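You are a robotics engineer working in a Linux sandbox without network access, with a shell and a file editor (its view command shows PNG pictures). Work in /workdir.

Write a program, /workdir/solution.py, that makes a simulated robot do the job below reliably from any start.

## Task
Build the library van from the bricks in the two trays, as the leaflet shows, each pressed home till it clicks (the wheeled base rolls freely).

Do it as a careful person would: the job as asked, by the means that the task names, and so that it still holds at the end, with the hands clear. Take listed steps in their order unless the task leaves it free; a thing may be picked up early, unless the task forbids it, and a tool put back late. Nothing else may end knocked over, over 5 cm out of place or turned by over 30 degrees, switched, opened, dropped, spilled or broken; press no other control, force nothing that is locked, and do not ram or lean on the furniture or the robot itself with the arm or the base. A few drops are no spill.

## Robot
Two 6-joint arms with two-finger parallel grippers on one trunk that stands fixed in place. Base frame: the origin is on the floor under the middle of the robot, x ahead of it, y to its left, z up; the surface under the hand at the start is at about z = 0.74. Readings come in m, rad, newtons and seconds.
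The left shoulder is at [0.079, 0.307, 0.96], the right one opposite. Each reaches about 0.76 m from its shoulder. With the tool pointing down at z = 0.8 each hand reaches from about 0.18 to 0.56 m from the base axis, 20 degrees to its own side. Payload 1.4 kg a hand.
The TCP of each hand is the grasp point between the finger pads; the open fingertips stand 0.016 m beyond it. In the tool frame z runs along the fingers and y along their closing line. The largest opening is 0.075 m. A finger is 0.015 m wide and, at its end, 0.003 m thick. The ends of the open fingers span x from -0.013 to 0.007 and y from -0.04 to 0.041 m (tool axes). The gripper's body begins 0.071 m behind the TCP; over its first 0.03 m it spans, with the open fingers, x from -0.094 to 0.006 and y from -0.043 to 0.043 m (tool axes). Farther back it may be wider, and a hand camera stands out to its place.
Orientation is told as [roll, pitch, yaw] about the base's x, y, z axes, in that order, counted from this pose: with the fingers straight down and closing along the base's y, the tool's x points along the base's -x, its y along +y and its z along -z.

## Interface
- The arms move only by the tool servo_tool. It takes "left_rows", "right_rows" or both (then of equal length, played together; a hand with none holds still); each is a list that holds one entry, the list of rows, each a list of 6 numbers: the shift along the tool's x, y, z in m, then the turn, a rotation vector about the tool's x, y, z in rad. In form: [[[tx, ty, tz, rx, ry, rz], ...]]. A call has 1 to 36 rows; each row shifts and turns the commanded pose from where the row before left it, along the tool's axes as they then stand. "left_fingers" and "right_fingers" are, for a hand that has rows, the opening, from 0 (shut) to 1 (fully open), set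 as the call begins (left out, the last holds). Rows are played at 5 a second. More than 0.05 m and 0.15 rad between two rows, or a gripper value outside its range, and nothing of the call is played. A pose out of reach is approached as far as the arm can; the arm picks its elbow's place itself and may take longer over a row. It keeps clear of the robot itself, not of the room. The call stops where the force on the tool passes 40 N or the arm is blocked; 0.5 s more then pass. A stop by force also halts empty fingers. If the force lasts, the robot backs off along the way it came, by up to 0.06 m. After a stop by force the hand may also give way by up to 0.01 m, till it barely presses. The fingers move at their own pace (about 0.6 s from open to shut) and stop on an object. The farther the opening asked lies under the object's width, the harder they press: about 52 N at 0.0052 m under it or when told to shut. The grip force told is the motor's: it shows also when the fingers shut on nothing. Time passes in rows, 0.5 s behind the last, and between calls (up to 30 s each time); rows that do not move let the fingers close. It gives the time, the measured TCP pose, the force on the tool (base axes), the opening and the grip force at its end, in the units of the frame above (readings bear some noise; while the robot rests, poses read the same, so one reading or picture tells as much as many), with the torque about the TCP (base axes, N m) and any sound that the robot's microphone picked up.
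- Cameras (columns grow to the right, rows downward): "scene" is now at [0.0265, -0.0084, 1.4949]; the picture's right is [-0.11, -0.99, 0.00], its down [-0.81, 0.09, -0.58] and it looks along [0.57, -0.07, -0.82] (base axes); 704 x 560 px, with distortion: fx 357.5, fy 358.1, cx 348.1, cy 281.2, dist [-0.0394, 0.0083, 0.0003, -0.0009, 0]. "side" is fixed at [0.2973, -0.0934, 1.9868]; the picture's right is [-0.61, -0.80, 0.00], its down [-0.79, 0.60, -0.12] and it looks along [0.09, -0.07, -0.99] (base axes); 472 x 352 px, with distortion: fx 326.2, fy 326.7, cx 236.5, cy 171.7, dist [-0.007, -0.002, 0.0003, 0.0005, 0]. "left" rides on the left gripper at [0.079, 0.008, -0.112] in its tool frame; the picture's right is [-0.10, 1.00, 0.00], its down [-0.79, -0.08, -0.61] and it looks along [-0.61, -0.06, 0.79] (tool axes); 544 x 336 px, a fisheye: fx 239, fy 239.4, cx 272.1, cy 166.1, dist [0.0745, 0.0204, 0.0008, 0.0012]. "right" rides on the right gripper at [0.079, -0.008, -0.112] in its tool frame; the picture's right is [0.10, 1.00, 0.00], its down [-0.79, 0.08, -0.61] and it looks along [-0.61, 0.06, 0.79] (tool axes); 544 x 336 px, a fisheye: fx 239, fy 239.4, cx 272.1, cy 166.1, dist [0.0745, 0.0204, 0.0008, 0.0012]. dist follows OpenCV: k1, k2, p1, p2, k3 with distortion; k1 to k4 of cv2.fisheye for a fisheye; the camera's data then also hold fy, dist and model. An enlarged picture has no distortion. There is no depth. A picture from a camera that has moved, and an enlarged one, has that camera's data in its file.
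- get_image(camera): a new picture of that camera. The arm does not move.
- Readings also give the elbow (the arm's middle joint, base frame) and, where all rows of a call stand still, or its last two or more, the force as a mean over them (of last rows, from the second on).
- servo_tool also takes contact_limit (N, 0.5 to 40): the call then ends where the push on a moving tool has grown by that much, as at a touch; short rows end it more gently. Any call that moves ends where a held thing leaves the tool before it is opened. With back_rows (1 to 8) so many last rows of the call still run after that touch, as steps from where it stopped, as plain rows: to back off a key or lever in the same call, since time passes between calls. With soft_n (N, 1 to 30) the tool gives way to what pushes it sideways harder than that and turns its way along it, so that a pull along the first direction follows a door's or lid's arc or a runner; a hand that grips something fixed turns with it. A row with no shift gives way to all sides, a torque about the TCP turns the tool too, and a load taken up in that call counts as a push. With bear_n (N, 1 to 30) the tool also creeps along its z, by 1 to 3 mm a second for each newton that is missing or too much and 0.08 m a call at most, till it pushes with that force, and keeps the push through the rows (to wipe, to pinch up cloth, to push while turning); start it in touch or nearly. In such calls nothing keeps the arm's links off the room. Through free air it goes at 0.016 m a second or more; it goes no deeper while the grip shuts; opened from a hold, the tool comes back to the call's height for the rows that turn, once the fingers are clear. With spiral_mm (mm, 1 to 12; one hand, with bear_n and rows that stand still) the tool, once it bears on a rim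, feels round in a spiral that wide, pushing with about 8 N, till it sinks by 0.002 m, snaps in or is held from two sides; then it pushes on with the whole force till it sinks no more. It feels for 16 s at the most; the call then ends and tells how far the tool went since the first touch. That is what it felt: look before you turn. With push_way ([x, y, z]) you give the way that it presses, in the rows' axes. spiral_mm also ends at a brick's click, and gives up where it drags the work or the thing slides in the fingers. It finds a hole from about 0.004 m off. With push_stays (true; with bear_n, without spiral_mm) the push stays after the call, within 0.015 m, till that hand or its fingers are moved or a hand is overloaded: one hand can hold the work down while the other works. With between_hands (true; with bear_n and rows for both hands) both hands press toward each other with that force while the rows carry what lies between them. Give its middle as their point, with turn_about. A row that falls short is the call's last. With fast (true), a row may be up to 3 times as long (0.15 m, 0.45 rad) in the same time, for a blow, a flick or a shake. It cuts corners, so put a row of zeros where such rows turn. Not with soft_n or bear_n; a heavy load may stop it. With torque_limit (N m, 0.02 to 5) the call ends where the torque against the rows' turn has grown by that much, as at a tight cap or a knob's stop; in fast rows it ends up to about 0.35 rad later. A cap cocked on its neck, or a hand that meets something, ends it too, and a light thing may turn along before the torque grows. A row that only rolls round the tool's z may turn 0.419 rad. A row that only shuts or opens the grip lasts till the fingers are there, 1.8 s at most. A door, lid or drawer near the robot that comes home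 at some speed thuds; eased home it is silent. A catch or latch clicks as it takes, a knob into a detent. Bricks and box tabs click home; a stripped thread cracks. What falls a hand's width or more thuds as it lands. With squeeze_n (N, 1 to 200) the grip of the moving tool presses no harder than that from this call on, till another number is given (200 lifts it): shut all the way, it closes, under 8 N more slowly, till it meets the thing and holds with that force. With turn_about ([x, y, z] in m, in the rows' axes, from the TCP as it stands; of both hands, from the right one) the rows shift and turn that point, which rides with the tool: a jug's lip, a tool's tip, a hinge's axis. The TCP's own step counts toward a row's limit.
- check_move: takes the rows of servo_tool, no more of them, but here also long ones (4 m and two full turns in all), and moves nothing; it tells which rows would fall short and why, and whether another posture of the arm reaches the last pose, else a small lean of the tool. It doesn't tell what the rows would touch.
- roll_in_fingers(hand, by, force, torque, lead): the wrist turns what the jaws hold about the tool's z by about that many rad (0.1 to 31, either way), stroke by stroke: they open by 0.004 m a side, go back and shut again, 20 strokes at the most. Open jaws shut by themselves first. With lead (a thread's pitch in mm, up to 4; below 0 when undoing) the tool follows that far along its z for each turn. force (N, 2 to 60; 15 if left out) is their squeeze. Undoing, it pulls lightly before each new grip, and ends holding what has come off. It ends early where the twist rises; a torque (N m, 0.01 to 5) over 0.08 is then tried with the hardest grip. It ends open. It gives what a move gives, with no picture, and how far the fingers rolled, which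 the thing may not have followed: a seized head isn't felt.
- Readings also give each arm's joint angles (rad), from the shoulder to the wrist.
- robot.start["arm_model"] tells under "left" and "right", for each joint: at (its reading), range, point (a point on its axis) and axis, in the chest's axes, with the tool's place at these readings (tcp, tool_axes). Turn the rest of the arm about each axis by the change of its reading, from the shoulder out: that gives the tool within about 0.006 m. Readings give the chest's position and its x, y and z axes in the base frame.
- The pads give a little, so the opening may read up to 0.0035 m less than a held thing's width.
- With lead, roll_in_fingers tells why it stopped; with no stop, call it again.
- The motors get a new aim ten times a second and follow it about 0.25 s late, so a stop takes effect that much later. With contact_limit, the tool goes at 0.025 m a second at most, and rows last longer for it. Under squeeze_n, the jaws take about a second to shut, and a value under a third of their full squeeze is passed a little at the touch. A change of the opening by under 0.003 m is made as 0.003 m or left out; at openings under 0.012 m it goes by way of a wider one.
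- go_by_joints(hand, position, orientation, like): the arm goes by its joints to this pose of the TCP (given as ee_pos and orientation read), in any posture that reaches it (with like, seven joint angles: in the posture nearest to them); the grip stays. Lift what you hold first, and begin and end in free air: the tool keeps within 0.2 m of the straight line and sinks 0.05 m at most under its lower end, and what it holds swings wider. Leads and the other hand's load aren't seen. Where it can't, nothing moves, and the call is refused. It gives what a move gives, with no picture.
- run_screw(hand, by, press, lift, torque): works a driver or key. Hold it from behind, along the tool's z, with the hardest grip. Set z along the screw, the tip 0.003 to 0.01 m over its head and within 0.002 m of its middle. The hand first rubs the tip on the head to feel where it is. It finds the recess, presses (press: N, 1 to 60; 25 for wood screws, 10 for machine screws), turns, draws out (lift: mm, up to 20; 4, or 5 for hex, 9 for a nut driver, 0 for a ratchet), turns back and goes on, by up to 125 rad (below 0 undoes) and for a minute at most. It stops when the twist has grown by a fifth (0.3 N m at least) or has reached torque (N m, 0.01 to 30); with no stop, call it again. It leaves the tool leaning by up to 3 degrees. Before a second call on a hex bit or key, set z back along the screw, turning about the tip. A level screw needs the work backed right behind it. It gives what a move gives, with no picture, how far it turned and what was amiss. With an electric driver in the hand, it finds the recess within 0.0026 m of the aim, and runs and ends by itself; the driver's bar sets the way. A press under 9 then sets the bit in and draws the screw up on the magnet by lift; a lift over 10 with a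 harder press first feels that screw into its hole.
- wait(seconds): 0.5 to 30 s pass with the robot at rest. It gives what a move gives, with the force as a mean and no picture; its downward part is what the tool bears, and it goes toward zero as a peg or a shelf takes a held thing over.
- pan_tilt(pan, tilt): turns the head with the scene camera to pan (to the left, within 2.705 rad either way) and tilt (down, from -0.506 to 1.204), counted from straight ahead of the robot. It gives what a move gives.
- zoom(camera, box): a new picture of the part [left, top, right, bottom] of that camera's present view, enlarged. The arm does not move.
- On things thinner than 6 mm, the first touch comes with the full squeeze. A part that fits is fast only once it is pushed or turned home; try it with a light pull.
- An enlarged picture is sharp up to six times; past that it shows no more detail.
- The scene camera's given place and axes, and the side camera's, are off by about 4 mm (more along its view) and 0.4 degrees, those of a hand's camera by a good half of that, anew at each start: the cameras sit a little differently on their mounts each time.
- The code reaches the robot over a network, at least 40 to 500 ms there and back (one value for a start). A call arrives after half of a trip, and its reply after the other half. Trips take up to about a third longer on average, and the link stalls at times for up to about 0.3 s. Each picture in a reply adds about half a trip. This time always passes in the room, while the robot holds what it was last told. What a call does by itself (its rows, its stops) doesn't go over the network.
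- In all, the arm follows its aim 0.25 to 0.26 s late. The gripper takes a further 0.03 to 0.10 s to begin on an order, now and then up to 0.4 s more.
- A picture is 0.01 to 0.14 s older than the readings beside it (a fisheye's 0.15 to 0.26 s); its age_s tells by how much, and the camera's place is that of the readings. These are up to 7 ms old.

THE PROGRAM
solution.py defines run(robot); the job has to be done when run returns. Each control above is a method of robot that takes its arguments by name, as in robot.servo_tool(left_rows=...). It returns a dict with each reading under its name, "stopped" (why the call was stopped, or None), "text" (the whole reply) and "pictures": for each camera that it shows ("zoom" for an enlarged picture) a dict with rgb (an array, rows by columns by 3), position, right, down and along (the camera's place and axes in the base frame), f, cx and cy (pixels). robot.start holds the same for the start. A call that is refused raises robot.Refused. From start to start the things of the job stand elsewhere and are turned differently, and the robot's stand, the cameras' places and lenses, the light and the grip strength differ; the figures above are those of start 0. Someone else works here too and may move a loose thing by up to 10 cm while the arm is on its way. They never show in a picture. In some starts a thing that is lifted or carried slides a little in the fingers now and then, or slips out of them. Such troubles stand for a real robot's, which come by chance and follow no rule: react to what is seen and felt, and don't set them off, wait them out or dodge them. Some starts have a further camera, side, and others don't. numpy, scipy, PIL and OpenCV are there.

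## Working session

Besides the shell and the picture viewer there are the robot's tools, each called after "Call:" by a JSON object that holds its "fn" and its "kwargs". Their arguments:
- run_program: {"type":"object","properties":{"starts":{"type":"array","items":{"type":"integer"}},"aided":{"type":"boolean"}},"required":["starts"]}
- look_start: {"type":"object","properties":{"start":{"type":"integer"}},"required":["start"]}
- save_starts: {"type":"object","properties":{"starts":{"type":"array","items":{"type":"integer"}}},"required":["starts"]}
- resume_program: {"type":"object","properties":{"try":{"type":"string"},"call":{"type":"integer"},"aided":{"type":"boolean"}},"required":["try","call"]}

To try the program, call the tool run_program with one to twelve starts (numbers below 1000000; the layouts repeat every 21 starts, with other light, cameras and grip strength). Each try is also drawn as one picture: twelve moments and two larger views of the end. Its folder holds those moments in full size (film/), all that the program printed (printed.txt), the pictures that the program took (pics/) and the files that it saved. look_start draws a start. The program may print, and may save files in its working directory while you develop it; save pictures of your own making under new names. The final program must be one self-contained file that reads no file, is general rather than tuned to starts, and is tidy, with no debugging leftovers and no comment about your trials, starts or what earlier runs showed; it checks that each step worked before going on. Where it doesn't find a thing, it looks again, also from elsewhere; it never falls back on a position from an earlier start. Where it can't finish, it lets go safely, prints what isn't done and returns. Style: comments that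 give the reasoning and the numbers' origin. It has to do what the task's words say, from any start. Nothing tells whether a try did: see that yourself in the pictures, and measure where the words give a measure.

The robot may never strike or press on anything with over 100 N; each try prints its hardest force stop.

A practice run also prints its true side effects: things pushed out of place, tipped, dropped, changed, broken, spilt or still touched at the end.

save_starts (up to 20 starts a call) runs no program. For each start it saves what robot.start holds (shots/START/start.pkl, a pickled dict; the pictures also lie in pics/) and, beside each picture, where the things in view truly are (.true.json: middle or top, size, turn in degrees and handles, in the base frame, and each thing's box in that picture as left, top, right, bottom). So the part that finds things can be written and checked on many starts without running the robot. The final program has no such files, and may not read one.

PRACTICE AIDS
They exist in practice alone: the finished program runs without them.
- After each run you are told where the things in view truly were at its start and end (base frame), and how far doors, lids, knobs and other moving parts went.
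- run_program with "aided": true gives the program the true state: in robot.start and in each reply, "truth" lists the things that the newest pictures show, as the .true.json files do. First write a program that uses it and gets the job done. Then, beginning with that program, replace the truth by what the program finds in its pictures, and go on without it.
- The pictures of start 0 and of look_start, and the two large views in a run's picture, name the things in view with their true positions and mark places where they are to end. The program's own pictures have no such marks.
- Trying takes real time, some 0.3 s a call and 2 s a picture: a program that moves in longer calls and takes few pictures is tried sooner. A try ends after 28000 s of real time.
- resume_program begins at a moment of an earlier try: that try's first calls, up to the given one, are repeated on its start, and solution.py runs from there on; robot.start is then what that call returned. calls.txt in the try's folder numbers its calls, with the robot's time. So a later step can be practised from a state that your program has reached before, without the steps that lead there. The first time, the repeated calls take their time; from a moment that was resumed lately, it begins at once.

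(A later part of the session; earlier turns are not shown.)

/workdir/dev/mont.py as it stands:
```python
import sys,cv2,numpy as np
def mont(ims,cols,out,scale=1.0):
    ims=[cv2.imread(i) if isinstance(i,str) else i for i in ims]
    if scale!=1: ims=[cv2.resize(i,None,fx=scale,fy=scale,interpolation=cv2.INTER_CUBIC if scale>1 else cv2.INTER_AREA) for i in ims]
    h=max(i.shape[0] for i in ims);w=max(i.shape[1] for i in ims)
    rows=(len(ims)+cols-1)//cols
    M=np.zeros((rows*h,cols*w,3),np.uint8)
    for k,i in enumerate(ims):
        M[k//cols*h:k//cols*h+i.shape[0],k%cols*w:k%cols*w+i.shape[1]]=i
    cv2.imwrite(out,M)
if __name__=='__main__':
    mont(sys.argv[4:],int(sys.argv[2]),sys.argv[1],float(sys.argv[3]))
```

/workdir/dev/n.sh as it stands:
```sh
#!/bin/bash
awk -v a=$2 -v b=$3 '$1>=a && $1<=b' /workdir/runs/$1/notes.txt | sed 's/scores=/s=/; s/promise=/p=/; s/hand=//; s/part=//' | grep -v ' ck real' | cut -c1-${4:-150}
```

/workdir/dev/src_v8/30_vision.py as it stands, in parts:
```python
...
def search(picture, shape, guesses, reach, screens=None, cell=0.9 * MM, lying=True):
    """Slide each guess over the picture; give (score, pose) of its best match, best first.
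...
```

```bash
cd /workdir && cat src/70_fetch.py
```

```text
# ---------------------------------------------------------------------------
# Moving parts to where they are needed
# ---------------------------------------------------------------------------

HANDY_REACH = 0.35      # from its shoulder, an arm is steadiest about here
STEADY_REACH = 0.41     # with the van's middle farther out, the arm sways over its far side
FAR, PULL = 0.62, 0.045     # past this reach only tilted grips are left; how far such a part is pulled in
AWKWARD = 6.5           # a grip that costs more is tilted, leaning and skewed all at once, or has failed
# Half length and width of the patch kept free for the van: room to roll, and for the fingers.
SITE = np.array([0.105, 0.07])


def ease(hand, tools):
    """Slack (rad) left at these poses and on the way back from them; under 0 they won't do."""
    joints = hand.joints_for(tools)
    slack = np.minimum(hand.link.slack(joints) - 0.06, hand.slack(tools @ shift(z=-FIRST_LOOK)) - 0.02)
    # Where an upright tool would sway, a tilted one has to do: that brings the wrist nearer.
    return np.where((tools[..., 2, 2] < -0.99) & (hand.link.sway(joints) > 1.2 * MM), -1, slack)


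class Porter(Bench):
    """Plans which hand takes a part by which grip, and where it sets it down."""

    def __init__(self, robot):
        super().__init__(robot)
        self.builder = None     # the hand that mounts the parts
        self.site = None        # where the van is to stand

    def times_failed(self, hand, tools):
        """For each of these poses, how many grips within 20 mm and 12 degrees of it have gone wrong."""
        return sum((np.abs(tools - tool) < pose(np.full((3, 3), 0.2), [0.02] * 3) + MM).all((1, 2))
                   for other, tool in self.failures if other is hand) + np.zeros(len(tools))

    def ways_to_take(self, part, hands, grips, obstacles):
        """(cost, hand, grip) of the ways that are in reach and have room, the best first."""
        tools = part.frame @ np.array([grip.tool for grip in grips])
        ways = [(grip.cost + 0.06 / (slack + 0.04) + sway / MM + 4 * failed, hand, grip, sway) for hand in hands
                for grip, slack, sway, failed in zip(grips, ease(hand, tools), hand.link.sway(hand.joints_for(tools)),
                                                     self.times_failed(hand, tools)) if slack > 0]
        for cost, hand, grip, sway in sorted(ways, key=lambda way: way[0])[:250]:
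            room = self.opening_for(part.frame @ grip.tool, grip.width, obstacles)[1]
            if room > LEAST_ROOM:
                yield cost + max(0, 1 - (room - sway) / (5 * MM)) * 3, hand, grip

    def on_site(self, points, margin=0.0):
        site = self.van.frame if self.van_stands_well() else self.site
        return (np.abs(apply(inverse(site), points)[..., :2]) < SITE + margin).all(-1)

    def free_places(self, part, obstacles, shunned=None, lying=None):
        """Poses on the table or in a tray with room around them, and what each costs.

        The part lies on the same side as now, or as in the given pose.
        """
        lying = part.shape.set_on(0, part.shape.rests[part.rest] if lying is None else lying)
        lying = shift(*-apply(lying, part.shape.middle)[:2]) @ lying
        spots = np.array([(x, y, TABLE + 9 * MM) for x in np.arange(self.furniture.front + 0.035, 0.6, 0.015)
                          for y in np.arange(-0.42, 0.421, 0.015)])
        radius = np.linalg.norm(apply(lying, part.shape.corners)[:, :2], axis=1).max()
        spare = np.minimum(obstacles.distance(spots, 0.08), spots[:, 0] - self.furniture.front - 0.01) - radius
        fit = (spare > 5 * MM) & ~self.on_site(spots, radius - 3 * MM)
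        if shunned is not None:
            fit &= np.linalg.norm(spots[:, None, :2] - shunned[:, :2], axis=2).min(1) > 0.06 + radius
        spots, spare = spots[fit], spare[fit]
        costs = (np.abs(self.builder.link.reach(spots) - HANDY_REACH) / 0.07) ** 2 - np.minimum(spare, 0.025) / 0.012
        costs += np.linalg.norm(spots - part.middle, axis=1) / 0.4
        yaws = np.array([spin(z=yaw * DEG) for yaw in range(0, 360, 15)]) @ lying
        places = np.array([shift(x, y, self.furniture.level((x, y))) for x, y, _ in spots]).reshape(-1, 1, 4, 4) @ yaws
        return places.reshape(-1, 4, 4), np.repeat(costs, len(yaws))

    def places_for_builder(self, part, grips, obstacles):
        """The free places from which the builder reaches the part with one of these grips."""
        places, costs = self.free_places(part, obstacles)
        slack = np.max([ease(self.builder, places @ grip.tool) for grip in grips[:8]], 0)
        fit = slack > 0.02
        return places[fit], costs[fit] + 0.06 / (slack[fit] + 0.02)

    def plan_carry(self, part, ways, places, costs, obstacles, grips_after=None):
        """The best (hand, grip, place) that has room at the place, also for one of the grips after."""
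        if not ways or not len(places):
            return None
        tools = [inverse(squared(inverse(grip.tool), part.shape)) for _, _, grip in ways]
        slack = np.array([ease(hand, places @ tool) for (_, hand, _), tool in zip(ways, tools)])
        totals = np.add.outer([cost for cost, _, _ in ways], costs) + 0.03 / (np.abs(slack) + 0.02)
        totals[slack <= 0] = np.inf
        for _ in range(min(200, (slack > 0).sum())):
            way, index = np.unravel_index(totals.argmin(), totals.shape)
            (_, hand, grip), there = ways[way], Part(part.colour, part.kind, places[index])
            if self.opening_for(there.frame @ tools[way], grip.width, obstacles)[1] >= LEAST_ROOM + MM and (
                    grips_after is None or any(self.ways_to_take(there, [self.builder], grips_after, obstacles))):
                return hand, grip, there.frame
            # What is in the way there may well be in the way of the neighbouring plans.
            totals += 0.2 * (np.linalg.norm((places - there.frame)[:, :2, 3], axis=1) < 0.02)
            totals[way, index] = np.inf
        return None

    def some_ways(self, part, obstacles):
        """A choice of ways to take a part, with each hand that can."""
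        grips = grips_for(part.kind, part.rest)
        return [way for hand in self.hands
                for way in itertools.islice(self.ways_to_take(part, [hand], grips, obstacles), 30)]

    def carry(self, part, plan):
        hand, grip, place = plan
        self.pick(hand, part, grip)
        self.put_down(hand, place, place @ inverse(squared(inverse(grip.tool), part.shape)))

    def set_aside(self, hand, grips_after=None):
        """Set the held part down: best where the builder can take it anew, at worst where it came from."""
        part, obstacles = hand.held, self.obstacles(hand.held)
        way = [(0, hand, Grip(inverse(hand.hold), min(hand.opening, 4 * PITCH), 0))]
        plan = grips_after and self.plan_carry(part, way, *self.places_for_builder(part, grips_after, obstacles),
                                               obstacles, grips_after)
        plan = plan or self.plan_carry(part, way, *self.free_places(part, obstacles), obstacles)
        place = plan[2] if plan else hand.taken_at @ hand.hold
        self.put_down(hand, place, place @ inverse(hand.hold))

    def in_the_way(self, part, tools, width):
        """The other loose parts that the gripper would come near at these poses."""
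        return [other for other in self.parts if other not in (part, self.van)
                and any(self.opening_for(tool, width, Obstacles(other.shape.box.moved(other.frame)))[1]
                        < LEAST_ROOM + 1.5 * MM for tool in tools)]

    def clear_away(self, part, shunned, depth=0):
        """Move a part to some place that is off the site and away from these points."""
        obstacles = self.obstacles(part)
        plan = self.plan_carry(part, self.some_ways(part, obstacles),
                               *self.free_places(part, obstacles, shunned), obstacles)
        if plan:
            return self.carry(part, plan)
        if depth < 2:
            for _, _, grip in self.some_ways(part, self.obstacles(part, loose=False))[:1]:
                for other in self.in_the_way(part, [part.frame @ grip.tool], grip.width)[:1]:
                    return self.clear_away(other, np.vstack([shunned, part.middle]), depth + 1)
        raise Trouble(f"the {part} cannot be moved out of the way")

    def nearest_hand(self, part):
        return min(self.hands, key=lambda hand: hand.link.reach(part.middle))

    def pull_nearer(self, part, obstacles):
        """Hook a stud with the fingertips and slide the part toward the shoulder; False if that can't be done.

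        Over the part the tool can tilt more than beside it, and so it reaches farther.
        """
        hand, fork = self.nearest_hand(part), 4 * MM    # opened this far, the tips centre on the stud
        outward = unit((part.middle - hand.link.points[0]) * (1, 1, 0))
        pull = shift(*-PULL * outward)
        if (part.rest or part.kind.startswith("window")
                or obstacles.distance(apply(pull @ part.frame, part.shape.corners)).min() < 0):
            return False    # it would roll, tip over or get caught
        # Pulled by a near stud in line with its middle, it follows without turning much.
        stud = min(apply(part.frame, part.shape.studs),
                   key=lambda stud: abs(np.cross(stud - part.middle, outward)[2]) + 0.5 * stud @ outward)
        for beyond, tilt in itertools.product((8 * MM, 2 * MM), (40, 44, 48, 52, 55)):
            tool = pose(pointing(math.atan2(outward[1], outward[0]), tilt * DEG), stud + beyond * outward)
            tool = tool @ shift(x=-FINGER_FRONT, z=-FINGERTIP)
            if ease(hand, shift(*3 * MM * outward) @ tool) > 0 and obstacles.room(tool, fork) > LEAST_ROOM:
                break
        else:
            return False
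        note("PULL", hand=hand.name, part=str(part), beyond=beyond, tilt=tilt)
        on_part = inverse(part.frame) @ tool
        self.travel(hand, hand.joints_for(shift(z=0.015) @ tool @ shift(z=-0.04)), FULL_OPENING)
        for reach in (0.015, 5 * MM):
            self.locate(hand, part, reach)
            hand.glide(shift(z=0.015) @ part.frame @ on_part @ shift(z=-0.01))
        hand.set_fingers(fork)
        tool = part.frame @ on_part
        hand.glide(shift(z=0.012) @ tool)
        tool = shift(z=-2 * MM) @ tool      # so that the tips bear lightly on the top
        hand.glide(tool, step=0.003, free=False)
        note("  on it", miss=inverse(tool) @ hand.tool, force=hand.force)
        hand.glide(shift(*-(PULL + beyond - STUD_RADIUS) * outward) @ tool, step=0.004, free=False)
        note("  pulled", miss=inverse(pull @ tool) @ hand.tool, force=hand.force)
        hand.glide(shift(z=0.03) @ hand.tool)
        hand.set_fingers(FULL_OPENING)
        # It is looked for halfway, as it may have come all the way or not at all.
        part.frame, part.seen_as = shift(*-PULL / 2 * outward) @ part.frame, None
        self.locate(hand, part, 0.03)
        return True

    def bring(self, part, targets, grips_after=None):
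        """One move that gets a part to one of its targets, or makes that easier.

        targets(obstacles) gives places and their costs.
        """
        obstacles = self.obstacles(part)
        ways = self.some_ways(part, obstacles)
        if self.nearest_hand(part).link.reach(part.middle) > FAR and all(cost > AWKWARD for cost, _, _ in ways):
            if self.pull_nearer(part, obstacles):
                return None
        plan = self.plan_carry(part, ways, *targets(obstacles), obstacles, grips_after)
        if plan:
            return self.carry(part, plan)
        # Would it work without the other loose parts? Then one of them has to go.
        fixed = self.obstacles(part, loose=False)
        plan = self.plan_carry(part, self.some_ways(part, fixed), *targets(fixed), fixed, grips_after)
        if plan:
            _, grip, place = plan
            near = [other for other in self.parts if other not in (part, self.van)
                    and np.linalg.norm((other.frame - place)[:2, 3]) < 0.1]
            near.sort(key=lambda other: np.linalg.norm((other.frame - place)[:2, 3]))
            for other in (near if ways else self.in_the_way(part, [part.frame @ grip.tool], grip.width))[:1]:
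                return self.clear_away(other, np.array([part.middle, place[:3, 3]]))
        # Else halfway: to where a hand can take it from straight above.
        plan = self.plan_carry(part, ways, *self.free_places(part, obstacles, part.middle[None]), obstacles)
        if plan:
            return self.carry(part, plan)
        raise Trouble(f"no hand can take the {part}")

    def turn_over(self, part):
        """One move toward standing a fallen part upright.

        The table lets the tool tilt by about 45 degrees either way, which rolls the
        part nearly onto its next side; it drops the rest of the way as it is let go.
        """
        obstacles, grips = self.obstacles(part), rolling_grips(part)
        ways = list(itertools.islice(self.ways_to_take(part, self.hands, grips, obstacles), 30))
        for angle, way in itertools.product((90, 84, 78), sorted(ways, key=lambda way: way[0])):
            lying = part.shape.set_on(TABLE, rolled(part, way[2], angle))
            if Obstacles(Solids()).room(lying @ way[2].tool, way[2].width + 0.014) > LEAST_ROOM + MM:
                plan = self.plan_carry(part, [way], *self.free_places(part, obstacles, lying=lying), obstacles)
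                if plan:
                    return self.carry(part, plan)
        return self.bring(part, lambda obstacles: self.places_for_builder(part, grips, obstacles), grips)

    def choose_site(self):
        """Pick the builder and the van's place.

        The van stands across that arm's reach. The arm comes down on an arc, and
        so pushes sideways on the wheels, where they do not roll.
        """
        furniture, fixed, sites = self.furniture, Obstacles(self.furniture.solids), []
        loose = np.array([part.middle for part in self.parts if part is not self.van]).reshape(-1, 3)
        outline = box_points(box_corners((-0.08, -0.047, 5 * MM), (0.08, 0.047, 6 * MM)), 0.01)
        for hand, x, y in itertools.product(self.hands, np.arange(0.28, 0.52, 0.01), np.arange(-0.4, 0.401, 0.01)):
            shoulder, reach = hand.link.points[0], hand.link.reach(np.array([x, y, 0]))
            level = furniture.level((x, y))
            self.site = flat(x, y, level, math.atan2(y - shoulder[1], x - shoulder[0]) + math.pi / 2)
            points = apply(self.site, outline)
            if (not 0.3 < reach < 0.47 or points[:, 0].min() < furniture.front + 0.02
                    or fixed.distance(points).min() < 5 * MM):
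                continue
            # Parts on the site or out of this hand's reach cost a move each, and the middle is
            # needed for handing parts over. A tray only serves if the free table is too far off.
            moves = self.on_site(loose, 0.015).sum() + 0.5 * (hand.link.reach(loose) > 0.47).sum()
            cost = ((reach - HANDY_REACH) / 0.04) ** 2 + 0.6 * moves - min(y * np.sign(shoulder[1]), 0.2) / 0.03
            sites.append((cost + 10 * (level > TABLE) + 20 * (reach > STEADY_REACH), hand, self.site))
        if not sites:
            raise Trouble("there is no room for the van")
        _, self.builder, self.site = min(sites, key=lambda site: site[0])
        note("SITE", hand=self.builder.name, site=self.site, reach=float(self.builder.link.reach(self.site[:3, 3])))

    def van_stands_well(self):
        """Once it is built on, the van is only carried back if it has gone far or to the table's edge,
        and if it still fits in the gripper."""
        miss, leeway = inverse(self.site) @ self.van.frame, 2.5 if self.mounted else 1
        wheels = apply(self.van.frame, [(x, y * WHEEL_FACES[1], 0) for x in (-AXLE, AXLE) for y in (-1, 1)])
        return (np.abs([miss[0, 3] / 0.025, miss[1, 3] / 0.015, miss[1, 0] / math.sin(9 * DEG)]).max() < leeway
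                and wheels[:, 0].min() > self.furniture.front + 3 * MM or self.van.shape.high[2] > 0.102)

    def prepare_site(self):
        """One move toward having the van alone on its site; False if it is there already."""
        for part in sorted(self.parts, key=lambda part: np.linalg.norm(part.middle - self.site[:3, 3])):
            if part is not self.van and self.on_site(apply(part.frame, part.shape.corners), -8 * MM).any():
                self.clear_away(part, self.site[None, :3, 3])
                return True
        if self.van_stands_well():
            return False
        self.bring(self.van, lambda _: (np.array([self.site, self.site @ spin(z=math.pi)]), np.zeros(2)))
        return True
```

```bash
cd /workdir && cat > dev/s50.py <<'E'
import glob,re,sys
import numpy as np
def vec(l,k):
    m=re.search(k+r'=\[([^\]]*)\]',l); return np.array([float(x) for x in m.group(1).split()])
for d in sorted(glob.glob('/workdir/runs/0*_start*')):
    n=int(d.split('/')[-1][:3])
    if n<int(sys.argv[1]): continue
    try: L=[l for l in open(d+'/notes.txt') if ' ck real' not in l]
    except: continue
    slot=''
    for i,l in enumerate(L):
        if 'MOUNT' in l: slot=l.split('slot=')[1].strip()
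        if 'MISSED' in l or 'STUCK' in l:
            ms=[];j=i-1;f=[]
            while 'land at' not in L[j]:
                if ' measure ' in L[j]: ms.append(L[j])
                if ' press ' in L[j]: f.append(re.search(r'n=([\d.]+)',L[j]).group(1))
                j-=1
            ms=ms[::-1]
            if len(ms)<3: continue
            a,b,c=[vec(m,'seen') for m in ms[-3:]]
            print(d.split('/')[-1][:13].ljust(13),l.split()[0].rjust(4),l.split()[1][:4],slot[:20].ljust(20),f[0].rjust(4),'z %.1f t %4.1f %4.1f | %.1f | %.1f  van %.1f'%(a[2],a[3],a[4],b[2],c[2],vec(ms[-1],'van')[2]))
E
python dev/s50.py 30 > /tmp/s50.txt; wc -l /tmp/s50.txt; awk '{print}' /tmp/s50.txt | awk -F'|' '{split($3,a," "); if (a[1]-$2<2.0) print}' | head -60
```

```text
55 /tmp/s50.txt
031_start71   1082 STUC teal plate 2x4 at (-   18 z 3.4 t  0.6  0.7 | -0.3 | -0.3  van 0.4
032_start90    851 MISS white window 1x2 at     9 z 4.6 t  0.1  0.4 | 4.4 | 5.6  van 0.7
032_start93    778 MISS white window 1x2 at     9 z 3.7 t -0.0  0.2 | 3.7 | 3.9  van -0.3
035_start134   543 MISS green brick 1x2 at (    9 z 4.0 t  0.1 -0.4 | 4.0 | 4.0  van 1.0
043_start129  1275 MISS white plate 3x4 at (   27 z 3.4 t -3.2  0.6 | 3.1 | 3.0  van 0.6
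043_start130  1354 MISS white plate 3x4 at (   27 z 3.5 t -2.2  0.7 | 3.4 | 3.4  van 4.5
043_start134   468 MISS yellow brick 1x2 at     9 z 4.1 t  0.5 -0.1 | 4.2 | 5.8  van 0.8
```

```bash
cd /workdir && cat /tmp/s50.txt | cut -c1-100; cat > dev/s51.py <<'E'
import glob,re,sys
import numpy as np
def vec(l,k):
    m=re.search(k+r'=\[([^\]]*)\]',l); return np.array([float(x) for x in m.group(1).split()])
for d in sorted(glob.glob('/workdir/runs/0*_start*')):
    n=int(d.split('/')[-1][:3])
    if n<int(sys.argv[1]): continue
    try: L=[l for l in open(d+'/notes.txt') if ' ck real' not in l]
    except: continue
    slot='';out=''
    for i,l in enumerate(L):
        if 'MOUNT' in l: slot=l.split('slot=')[1].strip(); out=''; on=True
        if sys.argv[2] not in slot: continue
        if on and ' press ' in l:
            j=i+1
            while j<len(L) and ' measure ' not in L[j]: j+=1
            if j==len(L): break
            if not out or out[-1]=='M':
                k=i
                while 'land at' not in L[k]: k-=1
                a=vec(L[k],'at'); out+=' L(%.1f %.1f t%.1f %.1f y%.1f)'%(a[0],a[1],a[3],a[4],a[5])
            a=vec(L[j],'seen'); out+=' %s:[%.1f %.1f z%.1f t%.1f %.1f]'%(re.search(r'n=([\d.]+)',l).group(1),a[0],a[1],a[2],a[3],a[4])
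        if 'MISSED' in l: out+=' M'
        if 'HEARD' in l: out+=' '+l.split('what=')[1].strip()
        if 'FINISH' in l: out+=' F'
        if 'SEATED' in l: on=False
        if 'LATCHED' in l: print(d.split('/')[-1][:13].ljust(13),out[:200]); slot=''
E
python dev/s51.py 30 'plate 3x4'
```

```text
031_start65    510 MISS green brick 1x2 at (    9 z 3.4 t -1.4 -0.2 | 3.4 | 8.3  van 0.0
031_start65    762 MISS white window 1x2 at     9 z 3.6 t -0.6 -0.1 | 4.0 | 9.3  van 0.6
031_start65    797 MISS white window 1x2 at     9 z 3.6 t -0.5 -0.0 | 4.1 | 11.4  van -0.6
031_start71    741 MISS white window 1x2 at     9 z 4.2 t -0.3  0.5 | 4.2 | 11.0  van -0.3
031_start71    750 MISS white window 1x2 at     9 z 4.1 t -0.3  0.6 | 4.2 | 11.0  van -0.4
031_start71    761 MISS white window 1x2 at     9 z 4.1 t -0.1  1.0 | 4.2 | 9.3  van -0.0
031_start71    772 MISS white window 1x2 at     9 z 4.3 t -0.1  1.0 | 4.3 | 10.4  van -0.0
031_start71   1082 STUC teal plate 2x4 at (-   18 z 3.4 t  0.6  0.7 | -0.3 | -0.3  van 0.4
031_start73   1597 MISS orange round 1x1 at  13.2 z 1.6 t -0.3 -0.2 | 1.6 | 6.9  van 0.6
031_start77    544 MISS green brick 1x2 at (    9 z 3.4 t -0.9 -0.8 | 3.3 | 8.1  van -0.6
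032_start103   676 MISS orange brick 1x2 at     9 z 3.7 t  0.6 -0.3 | 3.7 | 9.0  van -0.2
032_start103   692 MISS orange brick 1x2 at     9 z 3.8 t  1.2 -0.3 | 3.8 | 8.6  van -0.3
032_start89    484 MISS green brick 1x2 at ( 19.8 z 3.1 t -0.6  0.1 | 3.2 | 7.3  van 0.2
032_start90    225 MISS teal brick 2x4 at (-   27 z 3.9 t  0.4  0.1 | 3.9 | 7.4  van 0.4
032_start90    851 MISS white window 1x2 at     9 z 4.6 t  0.1  0.4 | 4.4 | 5.6  van 0.7
032_start90    863 MISS white window 1x2 at     9 z 4.5 t  0.2  0.8 | 4.5 | 9.5  van -0.2
032_start90    881 MISS white window 1x2 at     9 z 4.2 t  0.4  0.9 | 4.3 | 10.6  van -0.3
032_start91    689 MISS white window 1x2 at     9 z 4.1 t -0.2  0.3 | 4.4 | 10.6  van 0.2
032_start91    701 MISS white window 1x2 at     9 z 4.4 t -0.3  0.3 | 4.4 | 7.4  van 0.8
032_start91    717 MISS white window 1x2 at     9 z 4.3 t -0.3  1.0 | 4.4 | 9.5  van 0.1
032_start91    727 MISS white window 1x2 at     9 z 4.4 t -0.4  1.1 | 4.4 | 8.3  van 0.6
032_start91    741 MISS white window 1x2 at     9 z 4.3 t -0.5  1.1 | 4.3 | 10.5  van -0.1
032_start91    761 MISS white window 1x2 at     9 z 3.6 t  0.0 -0.1 | 3.3 | 6.6  van -0.1
032_start91    779 MISS white window 1x2 at     9 z 4.3 t -0.2 -0.2 | 4.1 | 10.1  van -0.1
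032_start91    791 MISS white window 1x2 at     9 z 4.3 t -0.2  0.4 | 4.4 | 10.0  van -0.0
032_start91    807 MISS white window 1x2 at     9 z 4.2 t -0.2  0.7 | 4.2 | 9.4  van 0.3
032_start91   1283 MISS orange round 1x1 at  13.2 z 2.3 t  0.2 -0.2 | 2.4 | 7.1  van -0.3
032_start93    778 MISS white window 1x2 at     9 z 3.7 t -0.0  0.2 | 3.7 | 3.9  van -0.3
032_start94    434 MISS yellow brick 1x2 at  19.8 z 1.9 t  7.3 -1.4 | 2.0 | 6.6  van 0.4
032_start94    470 MISS yellow brick 1x2 at  19.8 z 2.5 t  1.0  0.6 | 3.5 | 6.8  van -0.2
032_start94    490 MISS yellow brick 1x2 at  19.8 z 1.6 t  1.5  0.8 | 1.3 | 5.0  van 0.5
032_start97    751 MISS white window 1x2 at     9 z 4.0 t  0.3  0.3 | 4.2 | 8.2  van -0.2
032_start99    446 MISS green brick 1x2 at (    9 z 3.4 t -0.0 -0.0 | 3.4 | 6.6  van -0.1
033_start124   332 MISS teal slope 2x4 at (3   27 z 3.5 t  0.7  0.5 | 4.6 | 9.2  van 0.2
035_start129   809 MISS white window 1x2 at     9 z 4.8 t -0.1  0.1 | 4.8 | 9.4  van -0.0
035_start130   701 MISS white window 1x2 at     9 z 4.7 t -0.0  0.2 | 4.8 | 8.8  van 0.5
035_start134   543 MISS green brick 1x2 at (    9 z 4.0 t  0.1 -0.4 | 4.0 | 4.0  van 1.0
035_start134   779 MISS white window 1x2 at     9 z 3.9 t -0.4 -0.1 | 4.4 | 8.8  van 0.0
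035_start134   799 MISS white window 1x2 at     9 z 4.1 t -0.7  0.1 | 4.3 | 8.5  van -0.2
035_start134  1306 MISS yellow slope 2x2 at    15 z 4.5 t -0.3 -1.2 | 4.5 | 8.0  van -0.0
035_start136   752 MISS white window 1x2 at     9 z 3.8 t  0.7 -0.0 | 3.9 | 10.2  van 0.3
035_start136   766 MISS white window 1x2 at     9 z 4.0 t  0.9  0.1 | 3.9 | 9.6  van -0.2
035_start137   717 MISS white window 1x2 at     9 z 4.3 t  0.1  0.2 | 4.3 | 11.1  van -0.0
035_start143   681 MISS white window 1x2 at     9 z 4.1 t  0.1  0.4 | 4.3 | 8.9  van -0.5
043_start127   738 MISS orange brick 1x2 at     9 z 3.9 t  0.8 -0.3 | 4.0 | 7.4  van -0.3
043_start128   744 MISS white window 1x2 at     9 z 4.3 t -0.0  0.2 | 4.2 | 9.9  van -0.4
043_start129  1275 MISS white plate 3x4 at (   27 z 3.4 t -3.2  0.6 | 3.1 | 3.0  van 0.6
043_start130   467 MISS teal slope 2x4 at (3   27 z 4.0 t -0.4 -0.0 | 4.1 | 8.1  van 0.7
043_start130   633 MISS yellow brick 1x2 at     9 z 3.7 t  0.6  0.3 | 3.6 | 10.0  van 0.0
043_start130   976 MISS white window 1x2 at     9 z 3.9 t -0.7  0.5 | 4.0 | 8.7  van -0.2
043_start130  1354 MISS white plate 3x4 at (   27 z 3.5 t -2.2  0.7 | 3.4 | 3.4  van 4.5
043_start134   468 MISS yellow brick 1x2 at     9 z 4.1 t  0.5 -0.1 | 4.2 | 5.8  van 0.8
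043_start140  1187 MISS white window 1x2 at     9 z 4.3 t -0.0  0.6 | 4.3 | 6.4  van -0.3
043_start142   801 MISS white window 1x2 at     9 z 3.8 t -0.5  0.5 | 4.0 | 9.6  van -0.1
043_start143   566 MISS blue brick 1x2 at (-    9 z 3.8 t  0.5 -0.2 | 3.8 | 9.6  van -0.0
031_start64    L(-0.1 0.1 t0.8 -0.4 y-0.0) 27:[-0.1 0.0 z0.2 t-0.6 -0.1] F click
031_start65    L(-0.0 0.5 t0.2 0.3 y-0.1) 27:[0.1 -0.1 z0.2 t-0.2 0.5] F click
031_start66    click 27:[0.0 0.1 z0.1 t0.2 -0.2]
031_start67    click 27:[0.1 -0.0 z0.0 t0.1 0.4]
031_start71    L(0.1 0.2 t-0.0 0.1 y-0.2) 27:[0.1 0.2 z0.2 t-1.0 -0.3] F click
031_start73    click 27:[0.0 -0.2 z-0.5 t-0.2 0.4]
031_start77    L(0.1 -0.3 t0.2 -0.5 y0.0) 27:[0.3 0.2 z1.0 t-1.5 -1.0] F click
032_start101   L(0.1 -0.1 t0.4 0.3 y-0.0) 27:[-0.3 -0.2 z0.1 t-0.0 1.6] F click
032_start102   L(0.0 0.1 t0.3 0.3 y-0.2) 27:[0.0 0.1 z0.4 t-0.9 -0.0] F click
032_start84    L(0.1 0.3 t0.1 0.0 y0.2) 27:[-0.1 0.0 z0.3 t0.0 -0.8] F click
032_start89    L(-0.1 -0.4 t0.3 -0.1 y0.1) 27:[-0.1 -0.1 z0.8 t-0.4 0.5] F click
032_start90    click 27:[-0.1 -0.1 z0.2 t-0.1 0.1]
032_start91    click 27:[0.0 -0.0 z-0.3 t-0.4 0.1]
032_start93    click 27:[0.2 -0.1 z0.2 t-0.5 -0.7]
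032_start94    L(0.1 -0.2 t0.0 -0.2 y0.2) 27:[0.2 0.1 z0.3 t-0.4 0.7] F click
032_start96    L(-0.0 -0.2 t-0.2 0.1 y0.0) 27:[0.2 -0.0 z0.3 t-0.1 -0.7] F click
032_start97    L(-0.1 0.5 t0.9 0.3 y0.2) 27:[0.0 -0.0 z0.3 t0.1 0.9] F click
032_start99    L(-0.0 -0.0 t0.0 -0.2 y-0.1) 27:[0.3 -0.1 z0.4 t-0.2 -1.3] F click
035_start127   L(-0.1 0.4 t1.0 -0.0 y0.0) 27:[-0.0 0.1 z-0.2 t0.0 0.5] F click
035_start128   L(0.0 0.4 t0.5 0.5 y-0.0) 27:[0.1 -0.0 z0.2 t0.2 0.9] F click
035_start129   L(0.1 -0.5 t0.2 0.1 y0.2) 27:[-0.1 0.3 z0.2 t-0.0 -0.6] F click
035_start130   L(0.0 -0.3 t0.6 0.7 y-0.2) 27:[0.1 0.1 z0.8 t0.5 1.4] F click
035_start134   L(-0.0 0.1 t0.4 0.6 y0.2) 27:[0.0 -0.0 z0.3 t-0.0 0.8] F click
035_start136   L(0.1 0.4 t0.5 0.1 y-0.1) 27:[0.0 0.6 z0.1 t-1.3 -0.2] F click
035_start137   L(0.1 0.2 t0.5 -0.6 y0.0) 27:[0.1 -0.0 z0.2 t-0.7 0.1] F click
035_start140   L(0.0 -0.1 t0.3 0.1 y0.1) 27:[-0.0 0.1 z0.3 t0.1 -0.6] F click
035_start142   click 27:[-0.1 -0.1 z0.3 t-0.1 -0.6]
035_start143   click 27:[0.3 -0.1 z0.1 t-0.4 -0.7]
035_start144   click 27:[0.2 -0.2 z0.3 t-0.0 -0.6]
035_start145   click 27:[-0.0 0.1 z0.1 t-0.0 -0.7]
043_start127   L(0.2 0.2 t0.4 0.1 y-0.0) 27:[-0.0 0.0 z0.2 t-0.2 0.4] F click
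043_start128   click 27:[0.1 -0.0 z0.2 t-0.1 -0.4]
043_start134   click 27:[0.0 0.0 z0.3 t-0.2 -0.6]
043_start137   L(0.1 0.4 t0.4 -0.3 y-0.1) 27:[0.0 0.1 z0.1 t0.2 -0.8] F click
043_start140   L(-0.0 0.2 t0.3 -0.0 y-0.2) 27:[-0.1 0.4 z0.9 t-1.9 -0.5] F click
```

```bash
cd /workdir && grep -n "DROP\|TROUBLE\|SEEK" runs/043_start136/notes.txt | cut -c1-220 | tail -16; cat dev/x5.py
```

```text
123:144 TROUBLE what=the teal brick 2x4 is not in the fingers
157:186 TROUBLE what=the teal brick 2x4 is not in the fingers
168:197 SEEK part=teal brick 2x4 best=[-25.0 -16.6 74.4 -0.1 179.3 2.9] agreement=[0.11, 0.1, 0.1, 0.06, 0.05, 0.05, 0.05, 0.05]
270:310 TROUBLE what=the teal brick 2x4 is not in the fingers
281:322 SEEK part=teal brick 2x4 best=[17.0 -0.5 36.7 0.2 1.5 -91.7] agreement=[0.52, 0.52, 0.52, 0.52, 0.52, 0.52, 0.52, 0.52]
309:357 TROUBLE what=the teal brick 2x4 is not in the fingers
588:673 TROUBLE what=the green brick 1x2 is not in the fingers
727:824 TROUBLE what=the white window 1x2 is not in the fingers
853:966 TROUBLE what=the white window 1x2 is not in the fingers
864:978 SEEK part=white window 1x2 best=[17.9 24.1 94.7 -3.0 -179.8 -0.0] agreement=[0.32, 0.1, 0.09, 0.09, 0.09, 0.09, 0.08, 0.07]
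871:991 TROUBLE what=the white window 1x2 is not where it was
879:1006 TROUBLE what=the white window 1x2 is not where it was
887:1021 TROUBLE what=the white window 1x2 has to be taken in another way
889:1021 TROUBLE what=the white window 1x2 cannot be moved out of the way
897:1036 TROUBLE what=the white window 1x2 is not where it was
905:1051 TROUBLE what=the white window 1x2 is not where it was
# dev only: lets parts fall at random moments of lifting and carrying, to test the recovery
from lib import *
import lib
def go(robot,chance):
    rng=np.random.default_rng(int(abs(sum(robot.start['left_joint angles'])+robot.start['pictures']['scene']['f'])*1e4))
    follow=Arm.follow; state=dict(part=None,count=-1)
    def unlucky(self,path,fingers=None,free=True):
        if self.held is None: state['part']=None
        elif state['part'] is not self.held:
            state.update(part=self.held,count=rng.choice([1,2,2,2]) if rng.random()<chance else -1)
        state['count']-=1
        if self.held is None or state['count']!=0: return follow(self,path,fingers,free)
        k=len(path) if len(path)<8 else int(rng.choice([6,rng.integers(4,len(path)+1)]))
        follow(self,path[:k],fingers,free)
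        note('INJECT',part=str(self.held),at=self.tool[:3,3])
        self.set_fingers(self.opening+0.012); self.set_fingers(0)
        follow(self,path[k-1:],fingers,free)
    Arm.follow=unlucky
    Job(robot).work()
```

```bash
cd /workdir && grep "DROP\|TROUBLE\|SEEK" runs/043_start137/notes.txt | cut -c1-200 | tail -9;  grep "DROP\|TROUBLE\|SEEK" runs/043_start143/notes.txt | cut -c1-200 | tail -9; ls runs/043_start136 runs/043_start136/fits | tail -32
```

```text
93 TROUBLE what=the teal brick 2x4 is not in the fingers
689 TROUBLE what=the white window 1x2 is not in the fingers
1275 TROUBLE what=the yellow slope 2x2 is not in the fingers
1319 TROUBLE what=the left hand does not get to the yellow slope 2x2
1336 TROUBLE what=the fingers have met something on their way to the yellow slope 2x2
1355 TROUBLE what=the fingers have met something on their way to the yellow slope 2x2
1374 TROUBLE what=the fingers have met something on their way to the yellow slope 2x2
1393 TROUBLE what=the fingers have met something on their way to the yellow slope 2x2
429 TROUBLE what=the red brick 1x2 is not in the fingers
609 TROUBLE what=the green brick 1x2 is not in the fingers
624 TROUBLE what=the green brick 1x2 is not where it was
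639 TROUBLE what=the green brick 1x2 has to be taken in another way
639 TROUBLE what=no hand can take the green brick 1x2
654 TROUBLE what=the green brick 1x2 lies otherwise than was thought
654 TROUBLE what=no hand can take the green brick 1x2
669 TROUBLE what=the green brick 1x2 is not where it was
684 TROUBLE what=the green brick 1x2 is not where it was
0934.jpg
0936.jpg
0938.jpg
0942.jpg
0945.jpg
0949.jpg
0952.jpg
0954.jpg
0956.jpg
0958.jpg
0962.jpg
0971.jpg
0972.jpg
0974.jpg
0975.jpg
0977.jpg
0978.jpg
0988.jpg
0990.jpg
0991.jpg
1003.jpg
1005.jpg
1006.jpg
1018.jpg
1020.jpg
1021.jpg
1033.jpg
1035.jpg
1036.jpg
1048.jpg
1050.jpg
1051.jpg
```

```bash
cd /workdir && bash dev/n.sh 043_start136 958 1052 200; python dev/mont.py /tmp/m.png 4 0.7 runs/043_start136/fits/{0972,0975,0978,0988,0990,0991,1020,1021}.jpg
```

```text
958 locate left white window 1x2 score=0.451 miss=[1.3 0.3 0.8 -0.1 -0.6 -0.0]
958   above miss=[-1.3 1.3 -25.6 -0.1 -0.7 -0.0] room=6.97
959   at grip miss=[-2.0 0.2 0.0 -0.1 -0.8 -0.0] force=[0.1 0.6 0.5]
960   shut miss=[-2.0 0.3 0.0 -0.1 -0.8 -0.0] force=[-0.4 0.3 -0.1] opening=0.0148
962 hold score=0.402 miss=[-1.2 0.1 -1.1 0.4 0.8 0.1] opening=0.0148 hold=[1.1 0.0 36.4 180.0 -0.0 -1.3]
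962 MOUNT slot=white window 1x2 at (1, 1.5)
962 travel left route=4 room=23.1
964 INJECT white window 1x2 at=[0.416 0.1 0.897]
966 TROUBLE what=the white window 1x2 is not in the fingers
968 travel left route=1 room=26
971 locate left black base score=0.405 miss=[2.3 -0.1 -0.7 0.1 -0.2 -0.2]
972 VIEW
972 travel left route=1 room=26
974 locate left black base score=0.406 miss=[-3.8 1.1 0.0 0.3 0.3 0.6]
975 VIEW
975 travel left route=1 room=26
977 locate left black base score=0.376 miss=[1.1 -1.2 0.1 -0.2 -0.1 -0.2]
978 VIEW
978 SEEK white window 1x2 best=[17.9 24.1 94.7 -3.0 -179.8 -0.0] agreement=[0.32, 0.1, 0.09, 0.09, 0.09, 0.09, 0.08, 0.07]
978 travel left route=1 room=26
988 SURVEY missing=[] lying=[]
988 PICK left white window 1x2 cost=0 reach=0.432
988 travel left route=1 room=17.8
990 locate left white window 1x2 score=0.0785 miss=[-14.2 -9.1 -3.7 0.2 0.0 -5.3]
991 locate left white window 1x2 score=0.0478 miss=[-32.0 -7.5 -1.0 -0.1 -0.3 5.7]
991 TROUBLE what=the white window 1x2 is not where it was
993 travel left route=1 room=26
1003 SURVEY missing=[] lying=[]
1003 PICK left white window 1x2 cost=0 reach=0.432
1003 travel left route=1 room=17.7
1005 locate left white window 1x2 score=0.0708 miss=[-13.4 2.2 12.2 -0.2 0.1 -3.8]
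1006 locate left white window 1x2 score=0.0125 miss=[-1.4 2.3 -1.5 -0.1 -0.1 -0.5]
1006 TROUBLE what=the white window 1x2 is not where it was
1008 travel left route=1 room=26
1018 SURVEY missing=[] lying=[]
1018 PICK left white window 1x2 cost=0 reach=0.432
1018 travel left route=1 room=17.7
1020 locate left white window 1x2 score=0.08 miss=[-15.3 -8.0 -4.5 0.4 0.1 -7.8]
1021 locate left white window 1x2 score=0.596 miss=[-33.1 40.8 12.7 -0.1 0.0 -2.6]
1021 TROUBLE what=the white window 1x2 has to be taken in another way
1021 TROUBLE what=the white window 1x2 cannot be moved out of the way
1023 travel left route=1 room=26
1033 SURVEY missing=[] lying=[]
1033 PICK left white window 1x2 cost=0 reach=0.432
1033 travel left route=1 room=17.8
1035 locate left white window 1x2 score=0.0865 miss=[-16.1 -7.7 -5.3 0.2 0.0 -2.3]
1036 locate left white window 1x2 score=0.0504 miss=[-34.1 -6.9 -3.1 -0.0 -0.3 6.7]
1036 TROUBLE what=the white window 1x2 is not where it was
1038 travel left route=1 room=26
1048 SURVEY missing=[] lying=[]
1048 PICK left white window 1x2 cost=0 reach=0.432
1048 travel left route=1 room=17.8
1050 locate left white window 1x2 score=0.075 miss=[-15.8 -8.0 -5.2 0.2 -0.2 4.8]
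1051 locate left white window 1x2 score=0.0629 miss=[-20.4 41.4 9.5 0.0 0.1 9.2]
1051 TROUBLE what=the white window 1x2 is not where it was
```

View /tmp/m.png

```text
read_image /tmp/m.png failed: ret.returncode=1, ret.stderr=b'convert: the picture is 5400x786 pixels; each side may be at most 4096\n'
```

```bash
cd /workdir && python dev/mont.py /tmp/m.png 2 0.4 runs/043_start136/fits/{0972,0975,0978,0988,0990,1021}.jpg
```

```text
(no output)
```

View /tmp/m.png

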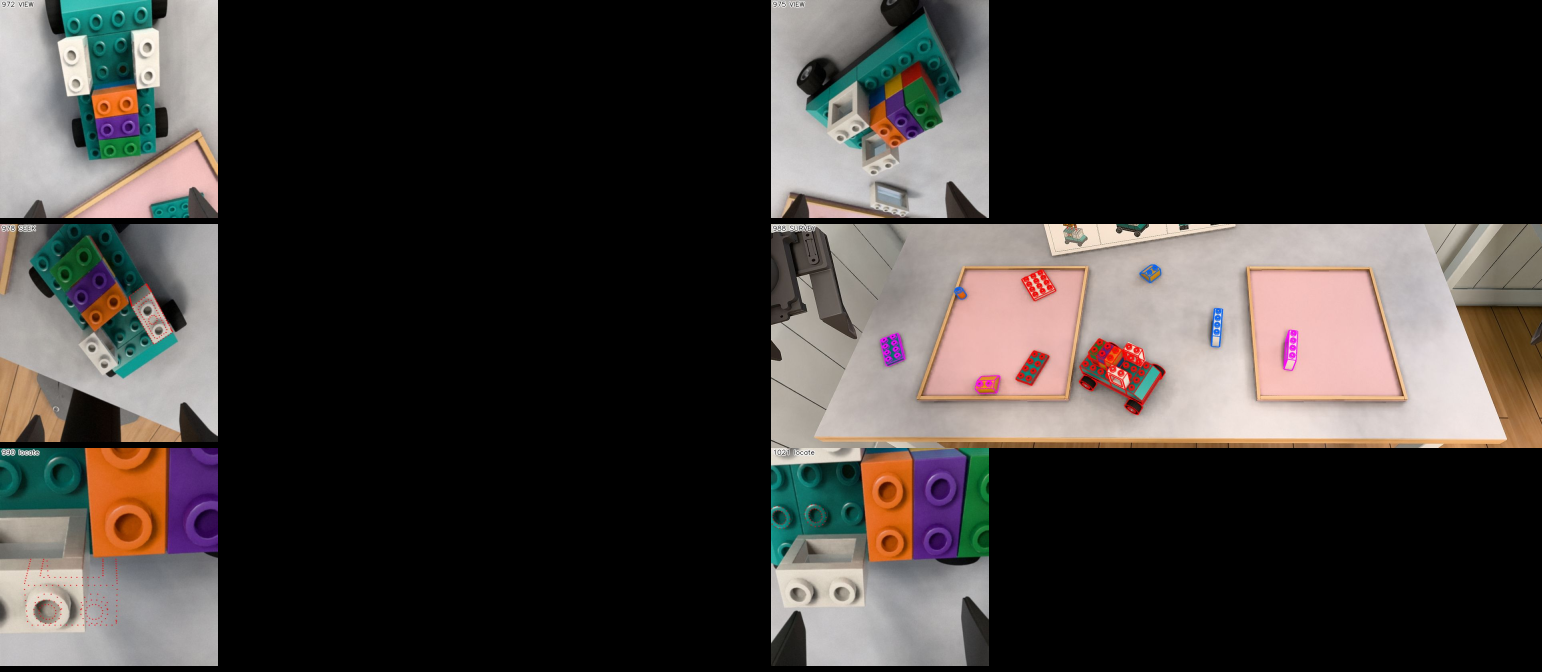

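```bash
cd /workdir && bash dev/n.sh 043_start137 1270 1356 170 | grep -v travel; cat > dev/mont.py <<'E'
import sys,cv2,numpy as np
out,cols,h=sys.argv[1],int(sys.argv[2]),float(sys.argv[3])
ims=[cv2.imread(f) for f in sys.argv[4:]]
H=int(h*ims[0].shape[0]) if h<5 else int(h)
ims=[cv2.resize(i,(int(i.shape[1]*H/i.shape[0]),H),interpolation=cv2.INTER_AREA) for i in ims]
rows=[np.hstack(ims[k:k+cols]) for k in range(0,len(ims),cols)]
W=max(r.shape[1] for r in rows)
cv2.imwrite(out,np.vstack([np.pad(r,((0,2),(0,W-r.shape[1]),(0,0))) for r in rows]))
E
ls runs/043_start137/fits | awk '$1>"1274"' | tr '\n' ' '
```

```text
1270   shut miss=[0.2 -0.8 -1.2 0.4 -0.2 0.0] force=[0 0.6 -0.1] opening=0.0307
1272 hold score=0.461 miss=[0.2 -0.3 -1.2 -1.5 0.2 0.7] opening=0.0307 hold=[3.0 -0.0 27.4 -180.0 -0.0 0.3]
1272 MOUNT slot=yellow slope 2x2 at (-3, 0)
1273 INJECT yellow slope 2x2 at=[0.323 -0.0502 0.898]
1274 HEARD what=thud
1275 TROUBLE what=the yellow slope 2x2 is not in the fingers
1287 SURVEY missing=[] lying=['yellow slope 2x2']
1287 PICK right yellow slope 2x2 cost=4.07 reach=0.287
1289 locate right yellow slope 2x2 score=0.471 miss=[0.5 0.2 -2.1 -0.4 -1.5 -0.1]
1291 locate right yellow slope 2x2 score=0.504 miss=[-0.7 -0.8 0.7 0.3 0.2 -0.4]
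1291   above miss=[2.1 -0.3 -25.7 -0.5 0.0 0.4] room=2.68
1293 locate right yellow slope 2x2 score=0.503 miss=[-0.1 -0.1 0.1 -0.1 0.0 0.1]
1293   above miss=[0.1 -0.3 -25.3 0.1 -0.0 0.1] room=2.68
1294   at grip miss=[0.3 0.7 0.4 0.0 0.1 0.1] force=[-0.2 -1 -0.3]
1295   shut miss=[0.2 0.5 0.3 0.1 0.1 0.1] force=[-0.7 -0.1 -0.4] opening=0.0351
1297 hold score=0.527 miss=[-0.1 -3.9 0.6 -25.0 0.1 -0.0] opening=0.0351 hold=[7.2 -0.0 16.6 -142.9 0.0 109.4]
1297 PUT right yellow slope 2x2 at=[305.1 -70.2 755.8 -90.7 -52.4 -90.7]
1299 hold score=0.544 miss=[-0.0 -0.0 0.0 0.1 -0.0 -0.1] opening=0.0351 hold=[6.6 3.9 16.5 126.1 21.4 -96.5]
1300   down miss=[-0.9 -0.2 -0.0 0.2 -0.2 -0.2] force=[-0.7 0.1 2]
1303 locate right yellow slope 2x2 score=0.545 miss=[-0.6 1.1 -0.0 -0.3 -1.3 -0.3]
1303 PICK left yellow slope 2x2 cost=1.5 reach=0.439
1306 locate left yellow slope 2x2 score=0.555 miss=[1.6 1.2 1.0 2.7 -0.2 0.7]
1308 locate left yellow slope 2x2 score=0.493 miss=[0.8 0.8 -0.3 0.0 0.6 0.1]
1308   above miss=[1.3 -1.9 -28.4 0.3 0.8 0.6] room=4.45
1310 locate left yellow slope 2x2 score=0.488 miss=[-0.0 -0.6 -0.5 -0.1 0.1 -0.1]
1310   above miss=[2.2 -1.2 -27.2 0.4 0.4 0.4] room=4.45
1312 locate left yellow slope 2x2 score=0.49 miss=[-0.2 0.1 0.1 0.0 0.0 0.1]
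1312   above miss=[2.1 -0.2 -26.5 -0.0 0.2 -0.1] room=4.45
1314 locate left yellow slope 2x2 score=0.473 miss=[0.2 -0.3 -0.1 -0.0 -0.0 0.0]
1314   above miss=[1.9 0.1 -26.0 0.2 -0.1 0.2] room=4.45
1315   at grip miss=[1.8 0.1 -7.2 0.1 -0.1 -0.7] force=[-1.1 4 5.7]
1316   at grip miss=[2.9 -4.4 -5.9 0.3 -0.0 -0.5] force=[-1 4.6 8.6]
1317   at grip miss=[2.4 -4.3 -5.4 0.3 -0.0 -0.5] force=[-0.9 4.9 10.6]
1318   at grip miss=[2.4 -4.7 -5.4 0.4 -0.0 -0.5] force=[0.2 5.8 8.6]
1319 TROUBLE what=the left hand does not get to the yellow slope 2x2
1331 SURVEY missing=[] lying=['yellow slope 2x2']
1331 PICK left yellow slope 2x2 cost=1.5 reach=0.437
1333 locate left yellow slope 2x2 score=0.549 miss=[-0.4 1.6 1.1 0.3 -0.7 0.1]
1335 locate left yellow slope 2x2 score=0.495 miss=[-0.1 -0.1 -1.4 -0.2 0.7 0.1]
1335   above miss=[-1.0 -0.3 -28.2 0.4 1.0 0.1] room=4.34
1336   at grip miss=[-0.1 -3.6 -13.3 0.6 1.1 -1.5] force=[-3.4 5.6 9.1]
1336 TROUBLE what=the fingers have met something on their way to the yellow slope 2x2
1348 SURVEY missing=[] lying=['yellow slope 2x2']
1348 PICK left yellow slope 2x2 cost=1.5 reach=0.437
1350 locate left yellow slope 2x2 score=0.558 miss=[-0.4 1.1 0.8 0.2 -0.6 -0.0]
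1352 locate left yellow slope 2x2 score=0.484 miss=[0.5 0.7 -0.4 -0.0 0.5 0.0]
1352   above miss=[-1.4 0.3 -26.2 0.2 0.9 0.1] room=4.57
1354 locate left yellow slope 2x2 score=0.499 miss=[-0.3 -0.3 0.0 0.1 0.2 0.1]
1354   above miss=[-0.1 0.8 -27.0 0.1 0.4 0.1] room=4.57
1355   at grip miss=[0.3 -0.1 -10.6 0.0 0.5 -1.0] force=[-3.3 6 9.5]
1355 TROUBLE what=the fingers have met something on their way to the yellow slope 2x2
1287.jpg 1289.jpg 1291.jpg 1293.jpg 1297.jpg 1299.jpg 1303.jpg 1306.jpg 1308.jpg 1310.jpg 1312.jpg 1314.jpg 1331.jpg 1333.jpg 1335.jpg 1348.jpg 1350.jpg 1352.jpg 1354.jpg 1367.jpg 1369.jpg 1371.jpg 1373.jpg 1386.jpg 1388.jpg 1390.jpg 1392.jpg 
```

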